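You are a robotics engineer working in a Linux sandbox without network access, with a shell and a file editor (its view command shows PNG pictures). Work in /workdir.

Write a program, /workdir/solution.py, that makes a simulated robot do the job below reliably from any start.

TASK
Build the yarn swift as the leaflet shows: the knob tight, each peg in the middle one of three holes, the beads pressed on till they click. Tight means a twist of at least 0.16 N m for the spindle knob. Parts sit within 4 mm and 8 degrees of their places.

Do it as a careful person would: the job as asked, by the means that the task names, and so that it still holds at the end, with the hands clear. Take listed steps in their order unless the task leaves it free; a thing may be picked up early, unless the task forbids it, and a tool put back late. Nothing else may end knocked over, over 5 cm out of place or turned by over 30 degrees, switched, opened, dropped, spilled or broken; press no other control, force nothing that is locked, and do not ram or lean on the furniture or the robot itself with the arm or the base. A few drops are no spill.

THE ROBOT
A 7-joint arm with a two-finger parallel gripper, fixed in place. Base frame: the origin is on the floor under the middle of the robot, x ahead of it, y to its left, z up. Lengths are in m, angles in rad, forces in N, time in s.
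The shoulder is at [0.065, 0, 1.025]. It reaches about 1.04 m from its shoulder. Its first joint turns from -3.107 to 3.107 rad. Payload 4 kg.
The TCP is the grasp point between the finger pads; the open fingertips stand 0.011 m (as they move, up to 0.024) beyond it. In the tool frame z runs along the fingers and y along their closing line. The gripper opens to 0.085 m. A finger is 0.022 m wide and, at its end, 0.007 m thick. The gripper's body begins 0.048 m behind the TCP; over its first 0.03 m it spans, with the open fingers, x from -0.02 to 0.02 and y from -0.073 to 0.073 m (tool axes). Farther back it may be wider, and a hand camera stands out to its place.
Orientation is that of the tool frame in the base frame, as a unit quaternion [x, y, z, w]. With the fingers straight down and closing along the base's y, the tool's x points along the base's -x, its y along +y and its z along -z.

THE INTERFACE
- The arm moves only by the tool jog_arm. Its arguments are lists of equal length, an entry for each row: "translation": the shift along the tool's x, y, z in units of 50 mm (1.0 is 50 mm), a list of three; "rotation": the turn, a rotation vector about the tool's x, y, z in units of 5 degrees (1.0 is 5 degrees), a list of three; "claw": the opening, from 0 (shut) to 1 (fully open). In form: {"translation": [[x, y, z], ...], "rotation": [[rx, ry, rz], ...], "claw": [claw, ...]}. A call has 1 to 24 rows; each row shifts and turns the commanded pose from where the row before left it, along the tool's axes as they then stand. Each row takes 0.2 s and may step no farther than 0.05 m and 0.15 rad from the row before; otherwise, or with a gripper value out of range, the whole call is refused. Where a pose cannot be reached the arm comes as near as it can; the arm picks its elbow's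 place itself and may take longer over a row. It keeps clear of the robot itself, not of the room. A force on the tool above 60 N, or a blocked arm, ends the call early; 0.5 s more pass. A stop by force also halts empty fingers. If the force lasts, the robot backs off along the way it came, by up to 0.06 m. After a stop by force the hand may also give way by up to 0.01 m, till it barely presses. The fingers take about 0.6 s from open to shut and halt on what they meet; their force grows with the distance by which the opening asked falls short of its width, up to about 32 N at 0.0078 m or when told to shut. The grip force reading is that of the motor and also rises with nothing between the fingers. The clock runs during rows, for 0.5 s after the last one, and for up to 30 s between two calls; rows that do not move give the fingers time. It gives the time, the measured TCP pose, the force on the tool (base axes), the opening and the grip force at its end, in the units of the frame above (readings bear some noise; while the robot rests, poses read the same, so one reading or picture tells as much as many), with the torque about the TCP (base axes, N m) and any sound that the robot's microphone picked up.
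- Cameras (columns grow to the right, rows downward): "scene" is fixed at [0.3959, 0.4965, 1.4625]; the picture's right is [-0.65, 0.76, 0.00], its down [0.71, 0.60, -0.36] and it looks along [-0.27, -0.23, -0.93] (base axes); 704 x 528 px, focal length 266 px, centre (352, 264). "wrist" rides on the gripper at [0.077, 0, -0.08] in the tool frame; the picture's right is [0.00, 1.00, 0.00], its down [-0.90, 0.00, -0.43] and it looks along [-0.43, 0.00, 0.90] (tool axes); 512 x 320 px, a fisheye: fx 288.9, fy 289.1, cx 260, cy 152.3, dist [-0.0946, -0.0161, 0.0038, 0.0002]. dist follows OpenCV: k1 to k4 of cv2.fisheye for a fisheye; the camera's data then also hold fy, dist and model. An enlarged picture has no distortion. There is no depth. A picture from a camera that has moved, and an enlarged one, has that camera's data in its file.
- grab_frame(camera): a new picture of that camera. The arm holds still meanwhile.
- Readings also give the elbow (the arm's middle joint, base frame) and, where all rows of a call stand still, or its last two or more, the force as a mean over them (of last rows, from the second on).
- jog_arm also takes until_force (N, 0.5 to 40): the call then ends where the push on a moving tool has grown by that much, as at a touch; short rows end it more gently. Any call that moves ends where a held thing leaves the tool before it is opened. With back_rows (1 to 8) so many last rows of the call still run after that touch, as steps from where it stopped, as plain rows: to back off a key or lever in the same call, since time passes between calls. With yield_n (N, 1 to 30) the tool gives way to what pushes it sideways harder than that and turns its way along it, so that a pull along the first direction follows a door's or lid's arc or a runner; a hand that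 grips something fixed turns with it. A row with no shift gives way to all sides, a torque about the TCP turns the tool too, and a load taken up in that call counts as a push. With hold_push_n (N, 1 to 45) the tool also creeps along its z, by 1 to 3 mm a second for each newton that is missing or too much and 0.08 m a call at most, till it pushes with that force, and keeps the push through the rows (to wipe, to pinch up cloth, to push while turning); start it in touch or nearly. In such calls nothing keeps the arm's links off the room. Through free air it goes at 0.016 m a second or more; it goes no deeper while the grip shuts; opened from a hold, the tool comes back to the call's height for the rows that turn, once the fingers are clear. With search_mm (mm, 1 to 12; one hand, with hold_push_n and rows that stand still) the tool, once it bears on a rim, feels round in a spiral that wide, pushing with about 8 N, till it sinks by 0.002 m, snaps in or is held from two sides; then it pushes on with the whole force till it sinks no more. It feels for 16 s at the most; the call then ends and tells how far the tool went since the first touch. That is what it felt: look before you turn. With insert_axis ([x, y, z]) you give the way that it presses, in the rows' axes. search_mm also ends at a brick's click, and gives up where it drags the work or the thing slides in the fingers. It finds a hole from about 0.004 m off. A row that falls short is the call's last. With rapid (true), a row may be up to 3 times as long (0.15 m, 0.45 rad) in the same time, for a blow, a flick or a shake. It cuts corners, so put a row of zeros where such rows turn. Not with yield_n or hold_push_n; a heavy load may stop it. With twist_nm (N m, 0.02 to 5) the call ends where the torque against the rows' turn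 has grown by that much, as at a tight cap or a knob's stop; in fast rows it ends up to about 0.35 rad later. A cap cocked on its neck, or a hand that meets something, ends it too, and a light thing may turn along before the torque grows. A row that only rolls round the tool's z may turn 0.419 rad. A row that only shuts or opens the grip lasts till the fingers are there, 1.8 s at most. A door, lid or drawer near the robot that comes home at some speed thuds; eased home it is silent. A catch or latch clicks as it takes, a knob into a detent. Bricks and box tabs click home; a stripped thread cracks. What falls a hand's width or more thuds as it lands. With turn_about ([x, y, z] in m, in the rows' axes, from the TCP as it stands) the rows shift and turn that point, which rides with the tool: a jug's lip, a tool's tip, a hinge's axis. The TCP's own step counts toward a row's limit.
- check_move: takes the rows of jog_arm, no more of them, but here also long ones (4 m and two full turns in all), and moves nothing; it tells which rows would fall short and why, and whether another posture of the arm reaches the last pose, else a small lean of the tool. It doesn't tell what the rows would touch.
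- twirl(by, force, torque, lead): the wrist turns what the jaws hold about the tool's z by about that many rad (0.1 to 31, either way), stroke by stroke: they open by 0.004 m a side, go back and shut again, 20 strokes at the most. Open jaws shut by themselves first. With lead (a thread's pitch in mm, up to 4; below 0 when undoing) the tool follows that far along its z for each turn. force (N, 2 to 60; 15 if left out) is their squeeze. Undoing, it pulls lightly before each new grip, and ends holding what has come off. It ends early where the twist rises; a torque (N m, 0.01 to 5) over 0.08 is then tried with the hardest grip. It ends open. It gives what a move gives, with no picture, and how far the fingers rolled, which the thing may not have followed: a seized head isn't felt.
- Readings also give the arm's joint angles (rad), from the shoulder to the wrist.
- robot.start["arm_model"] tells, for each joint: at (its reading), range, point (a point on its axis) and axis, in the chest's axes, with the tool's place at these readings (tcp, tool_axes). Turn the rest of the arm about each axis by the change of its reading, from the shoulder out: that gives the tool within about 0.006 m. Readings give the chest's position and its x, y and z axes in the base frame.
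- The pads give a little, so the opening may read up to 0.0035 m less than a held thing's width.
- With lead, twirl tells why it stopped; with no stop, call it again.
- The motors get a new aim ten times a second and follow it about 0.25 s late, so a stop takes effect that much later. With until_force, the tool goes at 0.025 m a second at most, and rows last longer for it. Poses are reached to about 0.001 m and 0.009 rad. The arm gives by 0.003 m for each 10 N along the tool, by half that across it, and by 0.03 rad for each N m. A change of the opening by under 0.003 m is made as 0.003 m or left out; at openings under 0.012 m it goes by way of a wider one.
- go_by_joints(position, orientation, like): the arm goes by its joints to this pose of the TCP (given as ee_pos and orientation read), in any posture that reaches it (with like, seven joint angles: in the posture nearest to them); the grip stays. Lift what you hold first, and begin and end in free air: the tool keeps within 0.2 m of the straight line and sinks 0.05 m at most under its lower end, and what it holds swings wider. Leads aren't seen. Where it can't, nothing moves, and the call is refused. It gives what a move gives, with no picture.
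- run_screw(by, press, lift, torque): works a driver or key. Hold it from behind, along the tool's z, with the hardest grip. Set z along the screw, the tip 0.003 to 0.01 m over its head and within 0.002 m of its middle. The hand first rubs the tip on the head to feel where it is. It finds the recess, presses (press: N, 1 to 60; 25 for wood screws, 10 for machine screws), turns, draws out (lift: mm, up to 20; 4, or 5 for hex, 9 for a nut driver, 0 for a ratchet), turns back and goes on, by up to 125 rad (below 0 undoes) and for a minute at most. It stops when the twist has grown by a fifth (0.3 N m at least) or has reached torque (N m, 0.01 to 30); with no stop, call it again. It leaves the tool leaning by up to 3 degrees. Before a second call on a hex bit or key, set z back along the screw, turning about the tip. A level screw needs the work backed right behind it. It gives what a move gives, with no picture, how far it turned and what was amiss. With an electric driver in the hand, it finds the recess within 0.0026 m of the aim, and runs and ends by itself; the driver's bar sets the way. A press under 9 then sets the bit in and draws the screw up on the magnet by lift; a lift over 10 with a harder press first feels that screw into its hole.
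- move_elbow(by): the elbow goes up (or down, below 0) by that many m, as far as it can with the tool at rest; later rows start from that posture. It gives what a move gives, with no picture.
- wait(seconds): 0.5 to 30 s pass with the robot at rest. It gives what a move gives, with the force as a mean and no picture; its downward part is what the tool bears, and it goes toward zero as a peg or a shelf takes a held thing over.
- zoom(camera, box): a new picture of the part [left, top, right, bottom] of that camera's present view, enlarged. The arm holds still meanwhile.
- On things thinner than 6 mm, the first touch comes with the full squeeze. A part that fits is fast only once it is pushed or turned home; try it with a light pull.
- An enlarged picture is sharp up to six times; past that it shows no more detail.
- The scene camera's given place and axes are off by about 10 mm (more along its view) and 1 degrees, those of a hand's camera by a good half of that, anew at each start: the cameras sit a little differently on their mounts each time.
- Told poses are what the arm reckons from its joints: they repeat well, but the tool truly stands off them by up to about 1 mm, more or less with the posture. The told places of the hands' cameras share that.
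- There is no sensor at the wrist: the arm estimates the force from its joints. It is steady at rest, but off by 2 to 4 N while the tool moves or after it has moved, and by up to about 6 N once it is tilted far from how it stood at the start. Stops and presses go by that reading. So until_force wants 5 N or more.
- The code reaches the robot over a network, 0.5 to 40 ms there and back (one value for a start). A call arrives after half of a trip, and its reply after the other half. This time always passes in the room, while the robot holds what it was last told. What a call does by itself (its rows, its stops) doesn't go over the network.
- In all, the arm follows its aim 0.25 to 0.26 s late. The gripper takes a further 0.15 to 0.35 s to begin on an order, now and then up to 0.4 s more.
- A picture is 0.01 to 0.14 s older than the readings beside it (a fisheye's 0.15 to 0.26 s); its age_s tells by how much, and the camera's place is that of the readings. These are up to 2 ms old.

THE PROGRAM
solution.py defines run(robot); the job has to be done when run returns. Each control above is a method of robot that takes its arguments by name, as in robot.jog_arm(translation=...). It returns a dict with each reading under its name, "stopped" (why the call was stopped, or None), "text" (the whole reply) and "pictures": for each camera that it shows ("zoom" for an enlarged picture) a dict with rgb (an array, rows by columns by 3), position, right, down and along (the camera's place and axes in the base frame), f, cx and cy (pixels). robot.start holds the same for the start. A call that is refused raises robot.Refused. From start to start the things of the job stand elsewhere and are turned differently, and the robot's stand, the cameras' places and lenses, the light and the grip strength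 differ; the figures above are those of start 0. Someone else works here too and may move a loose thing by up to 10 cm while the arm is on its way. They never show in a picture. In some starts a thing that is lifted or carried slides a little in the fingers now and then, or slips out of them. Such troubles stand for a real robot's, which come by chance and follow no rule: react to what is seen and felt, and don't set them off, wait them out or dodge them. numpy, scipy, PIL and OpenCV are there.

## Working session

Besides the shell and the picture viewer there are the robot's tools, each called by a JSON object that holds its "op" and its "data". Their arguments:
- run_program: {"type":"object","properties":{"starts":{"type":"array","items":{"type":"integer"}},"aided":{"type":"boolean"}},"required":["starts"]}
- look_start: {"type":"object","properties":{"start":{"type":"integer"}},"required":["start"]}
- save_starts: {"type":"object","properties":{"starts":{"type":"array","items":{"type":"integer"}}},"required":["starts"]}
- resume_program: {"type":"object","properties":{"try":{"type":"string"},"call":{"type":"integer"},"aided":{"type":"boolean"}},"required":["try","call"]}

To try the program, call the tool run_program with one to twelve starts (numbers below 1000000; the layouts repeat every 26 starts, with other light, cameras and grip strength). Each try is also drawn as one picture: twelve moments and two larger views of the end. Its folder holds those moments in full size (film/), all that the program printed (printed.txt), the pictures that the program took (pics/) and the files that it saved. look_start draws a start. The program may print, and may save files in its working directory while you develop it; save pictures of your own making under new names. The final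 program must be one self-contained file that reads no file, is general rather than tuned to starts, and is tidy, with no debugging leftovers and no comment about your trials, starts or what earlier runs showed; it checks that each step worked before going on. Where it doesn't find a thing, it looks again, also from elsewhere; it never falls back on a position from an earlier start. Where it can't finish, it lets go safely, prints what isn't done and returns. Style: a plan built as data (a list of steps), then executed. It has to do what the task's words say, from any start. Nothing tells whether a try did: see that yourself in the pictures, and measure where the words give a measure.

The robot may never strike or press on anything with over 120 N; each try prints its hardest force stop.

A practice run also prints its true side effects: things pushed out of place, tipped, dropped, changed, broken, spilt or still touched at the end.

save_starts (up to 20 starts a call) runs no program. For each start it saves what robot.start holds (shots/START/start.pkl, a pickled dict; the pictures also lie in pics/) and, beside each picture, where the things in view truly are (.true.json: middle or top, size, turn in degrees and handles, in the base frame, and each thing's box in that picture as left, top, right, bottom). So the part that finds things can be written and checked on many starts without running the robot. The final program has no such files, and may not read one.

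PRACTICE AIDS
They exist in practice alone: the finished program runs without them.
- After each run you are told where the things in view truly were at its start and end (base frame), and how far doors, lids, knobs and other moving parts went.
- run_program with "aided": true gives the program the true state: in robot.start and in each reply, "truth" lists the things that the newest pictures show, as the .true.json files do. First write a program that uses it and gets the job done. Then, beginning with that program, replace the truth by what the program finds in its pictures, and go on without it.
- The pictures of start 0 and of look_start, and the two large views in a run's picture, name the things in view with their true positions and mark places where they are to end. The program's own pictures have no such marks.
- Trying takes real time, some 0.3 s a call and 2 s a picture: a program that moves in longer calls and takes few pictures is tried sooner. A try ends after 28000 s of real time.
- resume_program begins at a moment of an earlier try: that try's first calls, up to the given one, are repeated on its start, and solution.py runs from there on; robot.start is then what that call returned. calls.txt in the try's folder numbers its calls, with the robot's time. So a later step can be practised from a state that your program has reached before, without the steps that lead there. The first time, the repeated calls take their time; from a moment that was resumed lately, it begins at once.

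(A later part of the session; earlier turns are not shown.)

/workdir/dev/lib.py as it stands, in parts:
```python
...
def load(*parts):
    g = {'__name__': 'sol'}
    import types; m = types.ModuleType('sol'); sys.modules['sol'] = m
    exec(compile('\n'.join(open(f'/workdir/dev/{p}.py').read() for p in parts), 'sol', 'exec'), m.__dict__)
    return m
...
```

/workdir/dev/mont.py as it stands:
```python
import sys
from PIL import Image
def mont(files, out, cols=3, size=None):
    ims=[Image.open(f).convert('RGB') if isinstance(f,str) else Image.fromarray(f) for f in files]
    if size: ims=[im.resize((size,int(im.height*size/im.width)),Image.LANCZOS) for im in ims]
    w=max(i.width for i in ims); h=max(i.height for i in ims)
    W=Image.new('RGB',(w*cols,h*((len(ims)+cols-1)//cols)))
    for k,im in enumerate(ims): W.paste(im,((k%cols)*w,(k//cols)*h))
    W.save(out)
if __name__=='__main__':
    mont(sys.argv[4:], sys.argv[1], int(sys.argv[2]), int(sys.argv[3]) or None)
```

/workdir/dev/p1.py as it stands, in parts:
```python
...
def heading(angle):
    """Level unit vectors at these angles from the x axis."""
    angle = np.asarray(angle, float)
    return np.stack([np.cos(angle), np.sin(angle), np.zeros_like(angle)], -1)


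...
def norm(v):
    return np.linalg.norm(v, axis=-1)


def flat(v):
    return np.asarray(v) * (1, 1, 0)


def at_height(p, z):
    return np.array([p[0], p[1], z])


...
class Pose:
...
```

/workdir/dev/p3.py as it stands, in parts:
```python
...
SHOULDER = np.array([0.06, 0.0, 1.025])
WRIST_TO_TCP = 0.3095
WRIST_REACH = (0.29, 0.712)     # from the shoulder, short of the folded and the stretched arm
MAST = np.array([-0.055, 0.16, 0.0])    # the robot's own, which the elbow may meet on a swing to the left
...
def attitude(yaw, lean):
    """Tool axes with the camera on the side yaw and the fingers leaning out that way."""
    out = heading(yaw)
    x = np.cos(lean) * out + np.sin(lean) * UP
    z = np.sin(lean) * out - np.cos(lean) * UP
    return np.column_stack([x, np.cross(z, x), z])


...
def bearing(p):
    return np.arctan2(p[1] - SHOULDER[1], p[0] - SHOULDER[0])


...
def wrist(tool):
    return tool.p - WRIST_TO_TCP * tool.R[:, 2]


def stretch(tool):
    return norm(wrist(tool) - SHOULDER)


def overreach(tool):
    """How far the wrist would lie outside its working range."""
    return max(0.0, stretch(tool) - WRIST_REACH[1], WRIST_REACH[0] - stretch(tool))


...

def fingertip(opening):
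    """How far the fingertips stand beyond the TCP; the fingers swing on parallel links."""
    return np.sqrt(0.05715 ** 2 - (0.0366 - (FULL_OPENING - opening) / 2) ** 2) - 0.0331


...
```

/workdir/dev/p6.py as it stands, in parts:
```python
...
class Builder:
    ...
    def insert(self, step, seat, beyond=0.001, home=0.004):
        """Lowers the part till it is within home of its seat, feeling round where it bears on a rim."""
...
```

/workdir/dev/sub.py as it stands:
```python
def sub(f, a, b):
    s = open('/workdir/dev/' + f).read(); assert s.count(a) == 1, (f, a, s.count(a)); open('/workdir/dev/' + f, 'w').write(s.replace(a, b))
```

```bash
cd /workdir && grep -n "^== peg 3" -A95 runs/028_start6/log.txt | sed 's/ el \[.*q \[[^]]*\]//' | cut -c1-150 | sed -n '1,14p;34,80p'; grep THING runs/028_start6/log.txt | grep "rack\|peg " | tail -9
```

```text
703:== peg 3 in its middle hole  t=818
704-   t823.1 [601.2 110.2 207.6] F [-0.5  0.6 -0.5] w84.8  
705-   t824.1 [601.5 110.7 207.7] F [ 0.   0.6 -0.7] w84.8  
706-   t826.0 [601.5 110.7 207.7] F [ 0.   0.6 -0.7] w25.2  
707-   t827.2 [616.9 114.  148.5] F [-0.4  1.4  1. ] w25.2  
708-   t828.2 [616.9 114.  148. ] F [0.2 1.  0.6] w25.2  
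709-   v132 yarn peg q0.91 n104 at [619.72 114.47   4.52] d [-0.23 -0.41 -0.48] rot [0. 0. 0.]
710-   t830.0 [616.6 113.7 130.5] F [-0.7 -0.2 -1. ] w25.2  
711-   t832.8 [616.7 113.3  88.9] F [-0.3  0.4  0. ] w25.2  
712-   t833.9 [616.7 113.3  88.9] F [-0.3  0.4  0. ] w14.0  
713-   t835.6 [617. 114. 122.] F [-0.4  0.2  0. ] w14.0  
714-   t841.0 [378.2 489.4 217.3] F [-0.7 -0.1 -0.9] w14.0  
715-   t842.3 [378.1 489.2 186.3] F [ 1.2  0.8 -1.2] w14.0  
716-   t843.4 [378.1 489.2 186.4] F [ 1.3  0.8 -1.2] w14.0  
736-   t861.7 [383.  522.8 206.3] F [ 0.3 -0.7 -0.7] w25.6  
737-   v138 cross q0.68 n287 at [522.56 510.82  62.  ] d [-0.08 -0.02  0.  ] rot [0.   0.   0.02]
738-   t862.8 [383.  522.8 206.2] F [ 0.2 -0.7 -0.6] w25.6  
739-   v139 yarn peg q0.91 n104 at [383.02 524.7   65.75] d [-0.4  -1.51 -1.75] rot [-0.16  0.09  0.  ]
740-== peg 4 in its middle hole  t=863
741-   t866.9 [519.6 126.2 209.1] F [-0.9  0.3 -0.7] w85.1  
742-   t868.0 [519.9 127.  209.2] F [-0.9  0.6 -0.7] w85.1  
743-   t869.6 [519.9 127.  209.2] F [-0.9  0.6 -0.7] w24.8  
744-   t871.1 [578.5 169.6  87.9] F [ 0.2  0.7 -0.7] w24.8  
745-   t872.1 [578.1 169.7  88. ] F [-0.7 -0.3 -1.3] w24.8  
746-   v140 yarn peg q0.45 n82 at [521.67 128.15   3.44] d [ 2.62  2.67 -3.56] rot [ 0.    0.   -0.11]
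747-   t874.0 [583.1 172.2  69.8] F [-1.3  1.2 -0.8] w24.8  
748-   t876.3 [583.5 173.1  47.7] F [-0.6 -0.1 -0.1] w24.8 stopped in row 9: the force on the tool changed by as much as was aske 
749-   t877.4 [583.7 173.   47.6] F [0.4 0.2 0.5] w24.8 stopped in row 3: the force on the tool changed by as much as was aske 
750-   t878.1 [583.8 172.9  47.6] F [0.7 0.1 0.2] w24.8  
751-   t879.8 [582.5 172.4  87.8] F [ 0.4  0.7 -1.2] w24.8  
752-peg 4 in its middle hole: the fingers missed the yarn peg; trying again
753-   t881.5 [522.9 130.2 208.8] F [-0.7  0.9 -0.8] w85.1  
754-   t882.5 [523.4 130.5 208.2] F [-0.6  0.3 -0.7] w85.1  
755-   t884.0 [523.4 130.5 208.1] F [-0.6  0.3 -0.7] w25.2  
756-   t885.5 [583.4 172.9  87.8] F [-0.1  0.4  0.2] w25.2  
757-   t886.5 [582.9 173.   87.2] F [-0.3  2.3  0.4] w25.2  
758-   v141 yarn peg q0.38 n82 at [524.   129.3    6.78] d [ 0.98  0.18 -0.22] rot [ 0.    0.   -0.25]
759-   t891.8 [469.3 113.4 265.6] F [ 0.8  0.4 -0.1] w84.8  
760-   t892.8 [469.4 113.5 265.5] F [ 0.8  0.3 -0.1] w84.8  
761-   t893.9 [469.4 113.5 265.6] F [ 0.8  0.4 -0.1] w84.8  
762-   v142 yarn peg q0.31 n49 at [507.57 115.4    6.75] d [17.04  3.4  -0.25] rot [0.   0.   1.74]
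763-   v142 yarn peg q0.50 n46 at [601.72 184.57   7.73] d [ 2.49 -7.77  0.73] rot [ 0.    0.   -0.66]
764-peg 4 in its middle hole: the yarn peg isn't where it was; trying again
765-   t895.6 [557.3 170.2 262.3] F [-0.6  0.8 -0.8] w84.8  
766-   t896.6 [557.  169.8 262.7] F [-0.4  0.5 -0.7] w84.8  
767-   t897.8 [557.  169.8 262.6] F [-0.4  0.6 -0.8] w84.8  
768-   v143 yarn peg q0.55 n88 at [531.37 133.99   2.81] d [13.3   1.36 -4.19] rot [ 0.    0.   -0.54]
769-   v143 yarn peg q0.52 n95 at [596.51 198.17   8.  ] d [-0.43  7.43  1.  ] rot [ 0.    0.   -0.63]
770-peg 4 in its middle hole: the fingers couldn't get at the yarn peg; trying again
771-   t899.3 [532.1 134.6 208.4] F [ 0.9  0.3 -0.7] w84.8  
772-   t900.3 [532.  135.  208.4] F [ 0.7  0.4 -0.7] w84.8  
773-   t902.0 [532.1 134.9 208.5] F [ 0.7  0.4 -0.7] w24.5  
774-   t903.6 [591.3 177.2  87.7] F [-0.4  0.2  0. ] w24.5  
775-   t904.6 [591.4 177.2  87.8] F [0.  0.9 0. ] w24.5  
776-   v144 yarn peg q0.42 n79 at [525.49 130.23  15.09] d [-5.53 -3.61  8.09] rot [ 0.    0.   -0.06]
777-   t906.7 [581.  170.1  70.1] F [-0.6  0.9  0.3] w24.5  
778-   t909.1 [581.4 170.1  44.7] F [-0.7  0.   0.4] w24.5 stopped in row 10: the force on the tool changed by as much as was ask 
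779-   t910.3 [581.5 170.1  44.6] F [0.5 1.  0.1] w24.5 stopped in row 3: the force on the tool changed by as much as was aske 
780-   t911.0 [581.5 170.   44.7] F [ 0.6  1.1 -0.2] w24.5  
781-   t912.7 [580.7 171.6  88.1] F [-0.1  0.4 -2.8] w24.5  
782-peg 4 in its middle hole: the fingers missed the yarn peg; trying again
   THING peg bead [368.18 463.57 740.  ] 180.0
   THING peg bead [266.25 660.95 740.  ] 45.0
   THING peg bead [212.76 673.63 740.  ] 45.0
   THING peg rack [590.22 113.37 740.  ] 36.2
   THING yarn peg [593.9  150.62 745.  ] 0.0
   THING peg bead [343.18 690.82 740.  ] 90.0
   THING yarn peg [519.06 125.48 747.  ] 0.0
   THING yarn peg [579.54  85.52 745.  ] 0.0
   THING yarn peg [619.95 114.88 745.  ] 0.0
```

```bash
cd /workdir && tail -12 runs/028_start0/log.txt | cut -c1-250; tail -5 runs/028_start0/calls.txt; for s in 1 6; do grep -n "doesn't get to its place" -B14 runs/028_start$s/log.txt | cut -c1-230; done
```

```text
   v27 yarn rest disc q1.00 n80 at [232.41 544.14  -2.18] d [-1.38 -1.74  0.09] rot [0. 0. 0.]
   v27 yarn rest disc q1.00 n80 at [232.41 544.14  -2.18] d [-1.38 -1.74 -5.91] rot [0. 0. 0.]
   v27 yarn rest disc q1.00 n80 at [232.41 544.14  -2.18] d [-1.38 -1.74  6.09] rot [0. 0. 0.]
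   t114.1 [221.3 548.4  77.3] F [-0.1  1.   0.7] w85.2 el [ -20  331 1272] q [ 1.8  0.9  0.9  1.5  2.3 -0.9 -3. ]  
   t115.2 [221.5 548.1  77.6] F [-1.   0.   0.8] w85.2 el [   0  323 1288] q [ 1.8  0.9  0.8  1.5  2.4 -0.9 -3. ]  
   t116.2 [217.7 548.5  76.8] F [-0.4  2.  -1.2] w85.2 el [ -48  332 1259] q [ 1.9  1.   1.   1.6  2.2 -0.9 -3.1]  {'out of reach, approached as far as the arm can': "row 2 (row 2: the arm would meet the robot's body; short by 0.003 m and 0.087 rad)"
   t117.0 [217.8 548.3  77. ] F [-0.2  2.  -1.1] w85.2 el [ -47  332 1259] q [ 1.9  1.   1.   1.6  2.2 -0.9 -3.1]  
Stopped at 'calibrate the hand camera': row 1 steps farther than a row can; nothing moved.
Not done: calibrate the hand camera; find the parts; make room round the base; ball bearing on the spindle; thrust washer on the bearing; pale arm, notch up; dark arm across it, notch down; brass collar on the arms; knob, screwed tight; peg 1 in its 
   t117.8 [217.5 548.1  80.4] F [-0.1  1.6 -0.5] w85.2 el [ -47  331 1260] q [ 1.9  1.   1.   1.6  2.2 -0.9 -3.1]  {'out of reach, approached as far as the arm can': "row 1 (row 1: the arm would meet the robot's body; short by 0.011 m and 0.0 rad)"}
   t118.5 [217.7 548.2  80.5] F [ 0.1  1.4 -0.7] w85.2 el [ -47  331 1260] q [ 1.9  1.   1.   1.6  2.2 -0.9 -3.1]  
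   t119.3 [217.7 548.2  80.5] F [ 0.   1.5 -0.6] w85.2 el [ -47  331 1260] q [ 1.9  1.   1.   1.6  2.2 -0.9 -3.1]  
117 116.2 s jog_arm
118 117.0 s go_by_joints
119 117.8 s jog_arm
120 118.5 s go_by_joints
121 119.3 s jog_arm
90-   t55.3 [486.6 438.2 271.1] F [-1.7  0.1 -0.4] w85.1 el [ 367  -13 1313] q [ 3.1 -0.8  1.7  1.8  1.5  0.9 -1.1]  {'out of reach, approached as far as the arm can': 'row 2 (row 2: joint 1 at its end (1 is at the shoulder); shor
91-   t56.1 [485.9 439.4 271.1] F [-1.2 -0.5  0. ] w85.1 el [ 367  -12 1313] q [ 3.1 -0.8  1.7  1.8  1.5  0.9 -1.1]  {'out of reach, approached as far as the arm can': 'row 1 (row 1: joint 1 at its end (1 is at the shoulder); shor
92-   t56.8 [484.1 440.2 272.2] F [-0.6  0.2  0.3] w85.1 el [ 366  -11 1313] q [ 3.1 -0.8  1.7  1.8  1.5  0.9 -1.1]  {'out of reach, approached as far as the arm can': 'row 1 (row 1: joint 1 at its end (1 is at the shoulder); shor
93-   t57.7 [484.3 441.3 272.9] F [-1.5 -0.4 -1. ] w85.1 el [ 367  -13 1313] q [ 3.1 -0.8  1.6  1.8  1.5  0.9 -1.1]  {'out of reach, approached as far as the arm can': 'row 1 (row 1: joint 1 at its end (1 is at the shoulder); shor
94-   t58.5 [483.1 441.8 273.3] F [-1.2 -0.7 -0.2] w85.1 el [ 366  -12 1313] q [ 3.1 -0.8  1.6  1.8  1.5  0.9 -1.1]  {'out of reach, approached as far as the arm can': 'row 1 (row 1: joint 1 at its end (1 is at the shoulder); shor
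95-   t59.2 [482.3 442.9 274.7] F [-1.1  0.1 -1.1] w85.1 el [ 366  -12 1314] q [ 3.1 -0.8  1.6  1.8  1.5  0.9 -1.1]  {'out of reach, approached as far as the arm can': 'row 1 (row 1: joint 1 at its end (1 is at the shoulder); shor
96-   t60.1 [478.7 444.  274.6] F [-1.7 -0.1 -2.1] w85.1 el [ 371  -13 1308] q [ 3.1 -0.8  1.6  1.8  1.5  0.9 -1.1]  {'out of reach, approached as far as the arm can': 'row 2 (row 2: joint 1 at its end (1 is at the shoulder); shor
97-   t60.9 [478.4 445.  275. ] F [-2.8  0.2 -2. ] w85.1 el [ 366  -12 1312] q [ 3.1 -0.8  1.6  1.8  1.5  0.9 -1.1]  {'out of reach, approached as far as the arm can': 'row 1 (row 1: joint 1 at its end (1 is at the shoulder); shor
98-   t61.6 [477.4 445.3 275. ] F [-2.4  0.5 -2.1] w85.1 el [ 366  -12 1312] q [ 3.1 -0.8  1.6  1.8  1.5  0.9 -1.1]  {'out of reach, approached as far as the arm can': 'row 1 (row 1: joint 1 at its end (1 is at the shoulder); shor
99-   t62.4 [477.7 446.1 276.5] F [-2.4 -0.6 -1.5] w85.1 el [ 366  -12 1313] q [ 3.1 -0.8  1.6  1.8  1.5  0.9 -1.1]  {'out of reach, approached as far as the arm can': 'row 1 (row 1: joint 1 at its end (1 is at the shoulder); shor
100-   t63.3 [473.9 447.4 276.3] F [-2.3 -0.8 -0.5] w85.1 el [ 365  -12 1313] q [ 3.1 -0.8  1.6  1.8  1.5  0.9 -1.1]  {'out of reach, approached as far as the arm can': 'row 2 (row 2: joint 1 at its end (1 is at the shoulder); sho
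101-   t64.0 [472.8 447.6 276.4] F [-1.2 -0.3 -0.4] w85.1 el [ 365  -12 1314] q [ 3.1 -0.8  1.6  1.8  1.5  0.9 -1.1]  {'out of reach, approached as far as the arm can': 'row 1 (row 1: joint 1 at its end (1 is at the shoulder); sho
102-   t64.8 [472.  449.  277.6] F [-1.9 -0.6  0.4] w85.1 el [ 363  -12 1317] q [ 3.1 -0.8  1.6  1.8  1.5  0.9 -1.1]  {'out of reach, approached as far as the arm can': 'row 1 (row 1: joint 1 at its end (1 is at the shoulder); sho
103-   t65.5 [472.  448.9 278.5] F [-2.  -0.7  0. ] w85.1 el [ 363  -12 1317] q [ 3.1 -0.8  1.6  1.8  1.5  0.9 -1.1]  {'out of reach, approached as far as the arm can': 'row 1 (row 1: joint 1 at its end (1 is at the shoulder); sho
104:calibrate the hand camera: the hand doesn't get to its place; trying again
96-   t58.0 [486.2 437.3 269.9] F [ 0.7 -1.   0.2] w85.1 el [ 383  -13 1295] q [ 3.1 -0.9  1.6  1.8  1.5  1.  -1.1]  {'out of reach, approached as far as the arm can': 'row 1 (row 1: joint 1 at its end (1 is at the shoulder); shor
97-   t58.7 [486.8 438.  269.9] F [ 0.5 -1.1 -0.3] w85.1 el [ 383  -15 1294] q [ 3.1 -0.9  1.6  1.8  1.5  1.  -1.1]  {'out of reach, approached as far as the arm can': 'row 1 (row 1: joint 1 at its end (1 is at the shoulder); shor
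98-   t59.5 [485.3 438.6 271.3] F [ 0.8 -0.8 -0.4] w85.1 el [ 383  -16 1295] q [ 3.1 -0.9  1.6  1.8  1.5  1.  -1.1]  {'out of reach, approached as far as the arm can': 'row 1 (row 1: joint 1 at its end (1 is at the shoulder); shor
99-   t60.4 [483.2 440.7 271.7] F [ 1.2 -0.7  0.2] w85.1 el [ 390  -15 1285] q [ 3.1 -0.9  1.6  1.8  1.6  1.  -1.1]  {'out of reach, approached as far as the arm can': 'row 2 (row 2: joint 1 at its end (1 is at the shoulder); shor
100-   t61.5 [474.9 444.5 272.4] F [ 0.4 -0.6 -0.3] w85.1 el [ 374  -14 1303] q [ 3.1 -0.9  1.6  1.8  1.5  0.9 -1.1]  {'out of reach, approached as far as the arm can': 'row 3 (row 3: joint 1 at its end (1 is at the shoulder); sho
101-   t62.2 [475.  444.5 272.4] F [ 0.5 -0.1  0.4] w85.1 el [ 379  -14 1299] q [ 3.1 -0.9  1.6  1.8  1.5  1.  -1.1]  {'out of reach, approached as far as the arm can': 'row 1 (row 1: joint 1 at its end (1 is at the shoulder); sho
102-   t63.0 [473.9 444.8 273.3] F [ 1.3  0.  -0.5] w85.1 el [ 379  -14 1300] q [ 3.1 -0.9  1.6  1.8  1.5  1.  -1.1]  {'out of reach, approached as far as the arm can': 'row 1 (row 1: joint 1 at its end (1 is at the shoulder); sho
103-   t63.7 [473.  446.4 274.5] F [ 0.7 -0.7 -0.9] w85.1 el [ 378  -12 1299] q [ 3.1 -0.9  1.6  1.8  1.5  1.  -1.1]  {'out of reach, approached as far as the arm can': 'row 1 (row 1: joint 1 at its end (1 is at the shoulder); sho
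104-   t64.4 [472.3 446.5 274.3] F [ 0.7 -0.2 -0.6] w85.1 el [ 378  -11 1299] q [ 3.1 -0.9  1.6  1.8  1.5  1.  -1.1]  {'out of reach, approached as far as the arm can': 'row 1 (row 1: joint 1 at its end (1 is at the shoulder); sho
105-   t65.1 [471.8 447.9 275.7] F [ 0.6 -0.1  0.9] w85.1 el [ 378  -14 1299] q [ 3.1 -0.9  1.6  1.8  1.5  1.  -1.1]  {'out of reach, approached as far as the arm can': 'row 1 (row 1: joint 1 at its end (1 is at the shoulder); sho
106-   t65.8 [471.1 447.7 275.5] F [ 0.4 -0.6  0. ] w85.1 el [ 378  -14 1299] q [ 3.1 -0.9  1.6  1.8  1.5  1.  -1.1]  {'out of reach, approached as far as the arm can': 'row 1 (row 1: joint 1 at its end (1 is at the shoulder); sho
107-   t66.6 [471.4 448.9 277.1] F [ 1.  -1.  -0.2] w85.1 el [ 377  -12 1299] q [ 3.1 -0.9  1.6  1.8  1.5  1.  -1.1]  {'out of reach, approached as far as the arm can': 'row 1 (row 1: joint 1 at its end (1 is at the shoulder); sho
108-   t67.3 [470.5 449.3 277.3] F [ 1.3  0.1 -0.7] w85.1 el [ 378  -14 1300] q [ 3.1 -0.9  1.6  1.8  1.5  1.  -1.1]  {'out of reach, approached as far as the arm can': 'row 1 (row 1: joint 1 at its end (1 is at the shoulder); sho
109-   t68.0 [470.1 450.3 278.4] F [ 0.6  0.7 -0.6] w85.1 el [ 375  -13 1303] q [ 3.1 -0.9  1.6  1.8  1.5  0.9 -1.1]  {'out of reach, approached as far as the arm can': 'row 1 (row 1: joint 1 at its end (1 is at the shoulder); sho
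110:calibrate the hand camera: the hand doesn't get to its place; trying again
```

```bash
cd /workdir && ls shots | head -30; python3 - <<'EOF'
import pickle, numpy as np, glob
np.set_printoptions(precision=4, suppress=True)
for s in sorted(glob.glob('shots/*/start.pkl'))[:13]:
    d = pickle.load(open(s,'rb'))
    if s.endswith('/0/start.pkl'):
        for k,v in d['arm_model'].items(): print(k, np.array(v))
    print(s, d['joint angles'], d['chest position'], d['ee_pos'], np.array(d['arm_model']['point'])[[0,1,3,5]].round(3).tolist())
EOF
```

```text
0
1
10
11
12
2
3
4
5
6
7
8
9
at [ 1.4896  0.2019 -0.3728  1.5558  0.0738  1.3985  1.2727]
range [[-3.0543  3.0543]
 [-2.1991  2.1991]
 [-3.0543  3.0543]
 [ 0.0349  2.5307]
 [-3.0543  3.0543]
 [-2.042   2.042 ]
 [-3.0543  3.0543]]
point [[ 0.06    0.     -0.1284]
 [ 0.0654 -0.0004  0.    ]
 [ 0.0751  0.0411  0.2061]
 [ 0.0724  0.0814  0.4127]
 [ 0.0062  0.2759  0.3773]
 [-0.0246  0.3756  0.3591]
 [-0.0248  0.3754  0.1916]]
axis [[ 0.      0.      1.    ]
 [-0.9967  0.081   0.    ]
 [-0.0162 -0.1999 -0.9797]
 [-0.9572 -0.2802  0.073 ]
 [ 0.2888 -0.9418  0.172 ]
 [-0.9561 -0.2931  0.0003]
 [ 0.0001  0.0007  1.    ]]
slides [False False False False False False False]
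tcp [-0.0248  0.3753  0.0496]
tool_axes [[-1.      0.0006  0.0001]
 [ 0.0006  1.     -0.0007]
 [-0.0001 -0.0007 -1.    ]]
shots/0/start.pkl [1.491, 0.202, -0.374, 1.555, 0.073, 1.398, 1.272] [-0.0001, 0.0001, 1.0249] [-0.0247, 0.3754, 1.0744] [[0.06, 0.0, -0.128], [0.065, -0.0, 0.0], [0.072, 0.081, 0.413], [-0.025, 0.376, 0.359]]
shots/1/start.pkl [1.311, 0.33, 0.005, 1.538, -0.002, 1.272, 1.836] [-0.0001, -0.0, 1.0247] [0.1722, 0.4227, 1.0212] [[0.06, 0.0, -0.128], [0.065, -0.001, 0.0], [0.1, 0.13, 0.398], [0.172, 0.422, 0.306]]
shots/10/start.pkl [0.846, 0.271, -0.04, 1.506, 0.01, 1.365, 2.253] [-0.0001, 0.0, 1.0246] [0.327, 0.3235, 1.0562] [[0.06, 0.0, -0.128], [0.064, -0.004, 0.0], [0.138, 0.081, 0.406], [0.328, 0.323, 0.341]]
shots/11/start.pkl [1.234, 0.356, 0.003, 1.401, -0.002, 1.384, 1.911] [0.0, 0.0001, 1.0247] [0.2102, 0.43, 1.0513] [[0.06, 0.0, -0.128], [0.065, -0.002, 0.0], [0.114, 0.136, 0.394], [0.21, 0.43, 0.336]]
shots/12/start.pkl [1.415, 0.37, -0.07, 1.518, 0.028, 1.253, 1.653] [0.0001, 0.0001, 1.0247] [0.107, 0.4476, 1.0102] [[0.06, 0.0, -0.128], [0.065, -0.001, 0.0], [0.089, 0.149, 0.392], [0.107, 0.447, 0.295]]
shots/2/start.pkl [-0.377, 0.642, -0.956, 1.422, 0.529, 1.346, 2.541] [0.0001, 0.0001, 1.0246] [0.5376, 0.0791, 0.9883] [[0.06, 0.0, -0.128], [0.058, -0.005, 0.0], [0.288, -0.099, 0.34], [0.538, 0.08, 0.273]]
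shots/3/start.pkl [0.049, 0.232, 0.447, 1.571, -0.103, 1.361, -2.731] [-0.0002, -0.0, 1.0248] [0.4445, -0.1173, 1.0577] [[0.06, 0.0, -0.128], [0.06, -0.005, 0.0], [0.16, -0.001, 0.409], [0.444, -0.118, 0.342]]
shots/4/start.pkl [-0.382, 0.641, -0.956, 1.419, 0.524, 1.351, 2.548] [0.0, -0.0, 1.0249] [0.5379, 0.0768, 0.9904] [[0.06, 0.0, -0.128], [0.058, -0.005, 0.0], [0.286, -0.1, 0.341], [0.538, 0.077, 0.275]]
shots/5/start.pkl [0.283, 0.49, 0.73, 1.379, -0.325, 1.393, -2.698] [0.0001, -0.0, 1.0249] [0.5378, -0.0768, 1.0266] [[0.06, 0.0, -0.128], [0.062, -0.005, 0.0], [0.256, 0.05, 0.369], [0.538, -0.077, 0.311]]
shots/6/start.pkl [1.276, 0.337, 0.0, 1.538, 0.0, 1.267, 1.866] [-0.0, 0.0, 1.025] [0.1865, 0.4202, 1.0182] [[0.06, 0.0, -0.128], [0.065, -0.002, 0.0], [0.106, 0.131, 0.397], [0.187, 0.42, 0.303]]
shots/7/start.pkl [-0.024, 0.483, -0.682, 1.414, 0.305, 1.349, 2.471] [-0.0002, 0.0001, 1.0249] [0.4893, 0.1844, 1.0228] [[0.06, 0.0, -0.128], [0.06, -0.005, 0.0], [0.252, -0.011, 0.374], [0.489, 0.184, 0.308]]
shots/8/start.pkl [-0.463, 0.579, -1.129, 1.405, 0.518, 1.478, 2.494] [0.0, 0.0001, 1.0247] [0.504, 0.0856, 1.0446] [[0.06, 0.0, -0.128], [0.058, -0.005, 0.0], [0.258, -0.108, 0.355], [0.504, 0.085, 0.329]]
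shots/9/start.pkl [-0.618, 0.419, -1.115, 1.552, 0.382, 1.407, 2.616] [-0.0, 0.0, 1.0246] [0.4566, 0.0577, 1.0534] [[0.06, 0.0, -0.128], [0.057, -0.004, 0.0], [0.19, -0.104, 0.387], [0.456, 0.058, 0.338]]
```

```bash
cd /workdir && cp dev/p*.py dev/bak/ && python3 - <<'EOF'
import sys; sys.path.insert(0,'dev')
from sub import sub
sub('p3.py', '''WRIST_TO_TCP = 0.3095
''', '''UPPER_ARM, FOREARM, WRIST_TO_TCP = 0.4208, 0.3143, 0.3095
JOINT_ENDS = np.array([3.05, 2.2, 3.05, 2.9, 3.05, 2.3, 3.05])
SWIVELS = np.arange(-0.3, 1.0, 0.15)    # of the elbow to the right, round the line from shoulder to wrist
''')
sub('p3.py', '''def fingertip(opening):''', '''def elbow_axes(tool):
    """The direction from the shoulder to the wrist, and up and right across it."""
    line, right = (wrist(tool) - SHOULDER) / stretch(tool), heading(bearing(wrist(tool)) - np.pi / 2)
    return np.array([line, np.cross(right, line), right])


def postures(tool):
    """The joint angles and the elbow's place for each of the swivels."""
    line, up, right = elbow_axes(tool)
    span = np.clip(stretch(tool), *WRIST_REACH)
    lift = np.arccos((UPPER_ARM ** 2 + span ** 2 - FOREARM ** 2) / (2 * UPPER_ARM * span))
    bend = np.arccos((span ** 2 - UPPER_ARM ** 2 - FOREARM ** 2) / (2 * UPPER_ARM * FOREARM))
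    out = np.outer(np.cos(SWIVELS), up) + np.outer(np.sin(SWIVELS), right)
    along, hinge = np.cos(lift) * line + np.sin(lift) * out, np.cross(out, line)
    upper_arm = Rotation.from_matrix(np.stack([np.cross(hinge, along), hinge, along], -1))
    hand = (upper_arm * Rotation.from_rotvec([0, bend, 0])).inv() * Rotation.from_matrix(tool.R * (-1, -1, 1))
    angles = [upper_arm.as_euler("ZYZ") * (1, 1, -1), np.full(len(SWIVELS), bend), hand.as_euler("ZYZ") * (-1, 1, -1)]
    return np.column_stack(angles), SHOULDER + UPPER_ARM * along


def strain(tool, angles, elbow):
    """A cost for a posture that is near a joint's end, a straight shoulder or wrist, or the mast."""
    _, up, right = elbow_axes(tool) @ (elbow - SHOULDER).T
    upper_arm, forearm = (norm(flat(np.linspace(elbow, to, 12) - MAST)).min(0) for to in (SHOULDER, wrist(tool)))
    wants = [*((0.5 - JOINT_ENDS + np.abs(angles)).T / 0.15), (0.35 - angles[..., 1]) / 0.12, (0.6 - angles[..., 5]) / 0.2,
             (0.16 - upper_arm) / 0.012, (0.12 - forearm) / 0.012]
    return (np.maximum(wants, 0) ** 2).sum(0) + ((np.arctan2(right, up) - 0.2) / 0.6) ** 2


def fingertip(opening):''')
EOF
cat > dev/t15.py <<'EOF'
import sys; sys.path.insert(0,'/workdir/dev')
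from lib import *
import glob, time
S = load('p1','p2','p3')
from scipy.spatial.transform import Rotation
for s in (0,2,3):
    d = pickle.load(open(f'/workdir/shots/{s}/start.pkl','rb'))
    tool = S.Pose(np.array(d['ee_pos']), Rotation.from_quat(d['orientation']).as_matrix())
    A, E = S.postures(tool); k = S.norm(E - d['elbow']).argmin()
    print(d['joint angles'], A[k], E[k], d['elbow'], S.strain(tool, np.array(d['joint angles']), np.array(d['elbow'])), S.strain(tool, A, E))
t=time.time()
for b in (0, 60, 90, 105):
  for r, z in ((0.3,0.02),(0.3,.25),(0.45,.02),(0.45,.28),(0.6,0.02),(0.6,0.25),(0.78,.05)):
    row=[]
    for lean in (0, 25, 50):
        for tw in (-135,-90,0,90,135):
            tool = S.Pose(S.at_height(S.SHOULDER + r*S.heading(b*S.DEG), .74+z), S.attitude((b+tw)*S.DEG, lean*S.DEG))
            if S.overreach(tool): row.append('    -   '); continue
            A,E = S.postures(tool); c = S.strain(tool,A,E); row.append('%4.1f/%+.0f '%(min(c.min(),99), S.SWIVELS[c.argmin()]*10))
        row.append('|')
    print(b, r, z, '\t', ''.join(row))
print(time.time()-t)
EOF
python3 dev/t15.py; grep -o '"name": "[a-z ]*"' shots/0/pics/*scene.true.json | sort | uniq -c
```

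```text
[1.491, 0.202, -0.374, 1.555, 0.073, 1.398, 1.272] [ 1.34  0.21 -0.56  1.57  0.11  1.4   1.23] [0.08 0.08 1.44] [0.0721, 0.0811, 1.437] 6.255909049138822 [86.33 48.89 20.66  4.11  0.49  0.17  0.44  0.84  1.36]
[-0.377, 0.642, -0.956, 1.422, 0.529, 1.346, 2.541] [-0.41  0.63 -0.99  1.45  0.53  1.35  2.53] [ 0.29 -0.1   1.37] [0.287, -0.0989, 1.3651] 0.45951162173604904 [12.83 13.51  8.16  4.19  1.64  0.46  0.44  0.84  1.36]
[0.049, 0.232, 0.447, 1.571, -0.103, 1.361, -2.731] [ 0.07  0.25  0.48  1.56 -0.12  1.36 -2.72] [0.16 0.01 1.43] [0.16, -0.0009, 1.434] 2.6953357911908298 [ 0.96  2.38  5.03  8.46 13.02 12.62  8.2   5.18  3.38]
0 0.3 0.02 	  1.0/+8  1.3/+3  0.4/+4  0.4/+4  0.4/+4 | 0.7/-3  1.0/-2     -    0.7/+1  0.0/+3 | 1.6/-3  2.1/-3     -    0.2/+4  0.2/+4 |
0 0.3 0.25 	  1.8/+3  0.2/+4  0.2/+4  0.2/+4  0.2/+4 | 0.4/-2  0.2/+4  0.2/+3  0.2/+4  0.0/+1 | 0.7/-3  0.1/+0     -    0.0/+1  0.0/+3 |
0 0.45 0.02 	  0.2/+1  0.0/+1  0.0/+1  0.0/+1  0.0/+1 | 0.4/-2  0.0/+1  0.4/+4  0.0/+1  0.0/+1 | 0.8/-3  0.4/-2     -    0.0/+3  0.1/+3 |
0 0.45 0.28 	  0.0/+1  0.0/+1  0.0/+1  0.0/+1  0.0/+1 | 0.1/+0  0.0/+1  0.2/+4  0.0/+1  0.0/+1 | 3.8/-3  0.0/+1     -    0.0/+1  2.9/+4 |
0 0.6 0.02 	  0.0/+1  0.0/+1  0.0/+1  0.0/+1  0.0/+1 | 0.1/+1  0.0/+1  0.5/+6  0.0/+1  0.0/+1 |    -    0.0/+1  2.0/+9  0.0/+1     -   |
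0 0.6 0.25 	  0.0/+1  0.0/+1  0.0/+1  0.0/+1  0.0/+1 |    -    0.0/+1  0.0/+1  0.0/+1     -   |    -    0.0/+1  0.5/+6  0.0/+1     -   |
0 0.78 0.05 	     -       -       -       -       -   |    -       -    0.0/+1     -       -   |    -       -    0.8/+6     -       -   |
60 0.3 0.02 	  1.0/+8  1.3/+3  0.4/+4  0.4/+4  0.4/+4 | 2.0/+9  7.5/+1     -    0.7/+1  0.0/+3 | 2.9/+9  4.6/+9     -    0.2/+4  0.2/+4 |
60 0.3 0.25 	  1.8/+3  0.2/+4  0.2/+4  0.2/+4  0.2/+4 | 0.9/+0  0.2/+4  0.2/+3  0.2/+4  0.0/+1 | 4.7/+0  2.1/+3     -    0.0/+1  0.0/+3 |
60 0.45 0.02 	  0.2/+1  0.0/+1  0.0/+1  0.0/+1  0.0/+1 | 0.9/-2  0.0/+1  0.4/+4  0.0/+1  0.0/+1 | 2.2/+0  4.1/+3     -    0.0/+3  0.1/+3 |
60 0.45 0.28 	  0.0/+1  0.0/+1  0.0/+1  0.0/+1  0.0/+1 | 0.1/+0  0.0/+1  0.2/+4  0.0/+1  0.0/+1 | 5.0/+0  0.0/+3     -    0.0/+1  2.9/+4 |
60 0.6 0.02 	  0.0/+1  0.0/+1  0.0/+1  0.0/+1  0.0/+1 | 0.1/+1  0.0/+1  0.5/+6  0.0/+1  0.0/+1 |    -    0.2/+4  2.0/+9  0.0/+1     -   |
60 0.6 0.25 	  0.0/+1  0.0/+1  0.0/+1  0.0/+1  0.0/+1 |    -    0.0/+1  0.0/+1  0.0/+1     -   |    -    0.2/+3  0.5/+6  0.0/+1     -   |
60 0.78 0.05 	     -       -       -       -       -   |    -       -    0.0/+1     -       -   |    -       -    0.8/+6     -       -   |
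90 0.3 0.02 	  1.0/+8  1.3/+3  0.4/+4  0.4/+4  0.4/+4 | 2.0/+9  9.7/+9     -    0.7/+1  0.0/+3 | 4.7/+9 21.9/+9     -    0.2/+4  0.2/+4 |
90 0.3 0.25 	  1.8/+3  0.2/+4  0.2/+4  0.2/+4  0.2/+4 | 5.9/+3  1.3/+6  0.3/+3  0.2/+4  0.0/+1 | 9.5/+9 16.7/+6     -    0.0/+1  0.0/+3 |
90 0.45 0.02 	  3.4/+3  0.1/+3  0.1/+3  0.1/+3  0.1/+3 |12.0/+9  4.2/+8  0.4/+4  0.0/+1  0.0/+3 |25.1/+8 20.5/+9     -    0.0/+3  0.1/+3 |
90 0.45 0.28 	  0.1/+3  0.0/+3  0.0/+3  0.0/+3  0.0/+3 | 6.0/+4  0.4/+6  0.2/+4  0.0/+1  0.0/+3 |30.3/+6 10.3/+8     -    0.0/+1  2.9/+4 |
90 0.6 0.02 	  1.8/+4  0.4/+6  0.4/+6  0.4/+6  0.4/+6 |10.9/+9  3.4/+9  0.5/+6  0.0/+3  0.5/+6 |    -   20.2/+9  2.0/+9  0.0/+1     -   |
90 0.6 0.25 	  1.0/+6  0.5/+6  0.5/+6  0.5/+6  0.5/+6 |    -    4.7/+9  0.0/+3  0.0/+3     -   |    -   24.1/+9  0.5/+6  0.0/+1     -   |
90 0.78 0.05 	     -       -       -       -       -   |    -       -    0.9/+8     -       -   |    -       -    0.8/+6     -       -   |
105 0.3 0.02 	  1.0/+8  1.9/+4  0.4/+6  0.4/+6  0.4/+6 | 4.3/+9 18.6/+9     -    0.7/+1  0.2/+4 |24.3/+9 24.7/-3     -    0.2/+4  0.2/+4 |
105 0.3 0.25 	  3.6/+4  0.4/+6  0.4/+6  0.4/+6  0.4/+6 | 7.5/+9 10.4/+9 16.6/+3  0.2/+4  0.0/+3 |20.8/+9 11.9/-3     -    0.0/+1  0.0/+3 |
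105 0.45 0.02 	  9.3/+9  0.8/+8  0.8/+8  0.8/+8  0.8/+8 |19.9/+9 13.6/+9  0.4/+6  0.2/+4  0.6/+6 |58.7/+9 58.4/+9     -    0.0/+3  0.9/+8 |
105 0.45 0.28 	  1.3/+4  0.2/+4  0.2/+4  0.2/+4  0.2/+4 |19.6/+8  4.1/+9  0.2/+4  0.0/+3  0.4/+6 |66.8/+9 37.8/+9     -    0.0/+1  3.4/+8 |
105 0.6 0.02 	 10.5/+8  4.1/+9  4.1/+9  4.1/+9  4.1/+9 |42.6/+9 23.6/+9  1.0/+8  0.9/+8  8.3/+9 |    -   70.0/+9  2.0/+9  0.2/+4     -   |
105 0.6 0.25 	  8.3/+9  6.3/+9  6.3/+9  6.3/+9  6.3/+9 |    -   28.8/+9  0.4/+6  1.0/+8     -   |    -   70.4/+9  0.5/+6  0.2/+4     -   |
105 0.78 0.05 	     -       -       -       -       -   |    -       -    9.0/+9     -       -   |    -       -    2.1/+9     -       -   |
0.21326470375061035
      1 "name": "ball bearing"
      1 "name": "brass collar"
      1 "name": "dark arm"
      1 "name": "pale arm"
      1 "name": "peg bead"
      1 "name": "spindle knob"
      1 "name": "swift base"
      1 "name": "thrust washer"
      4 "name": "yarn peg"
      4 "name": "yarn rest disc"
```

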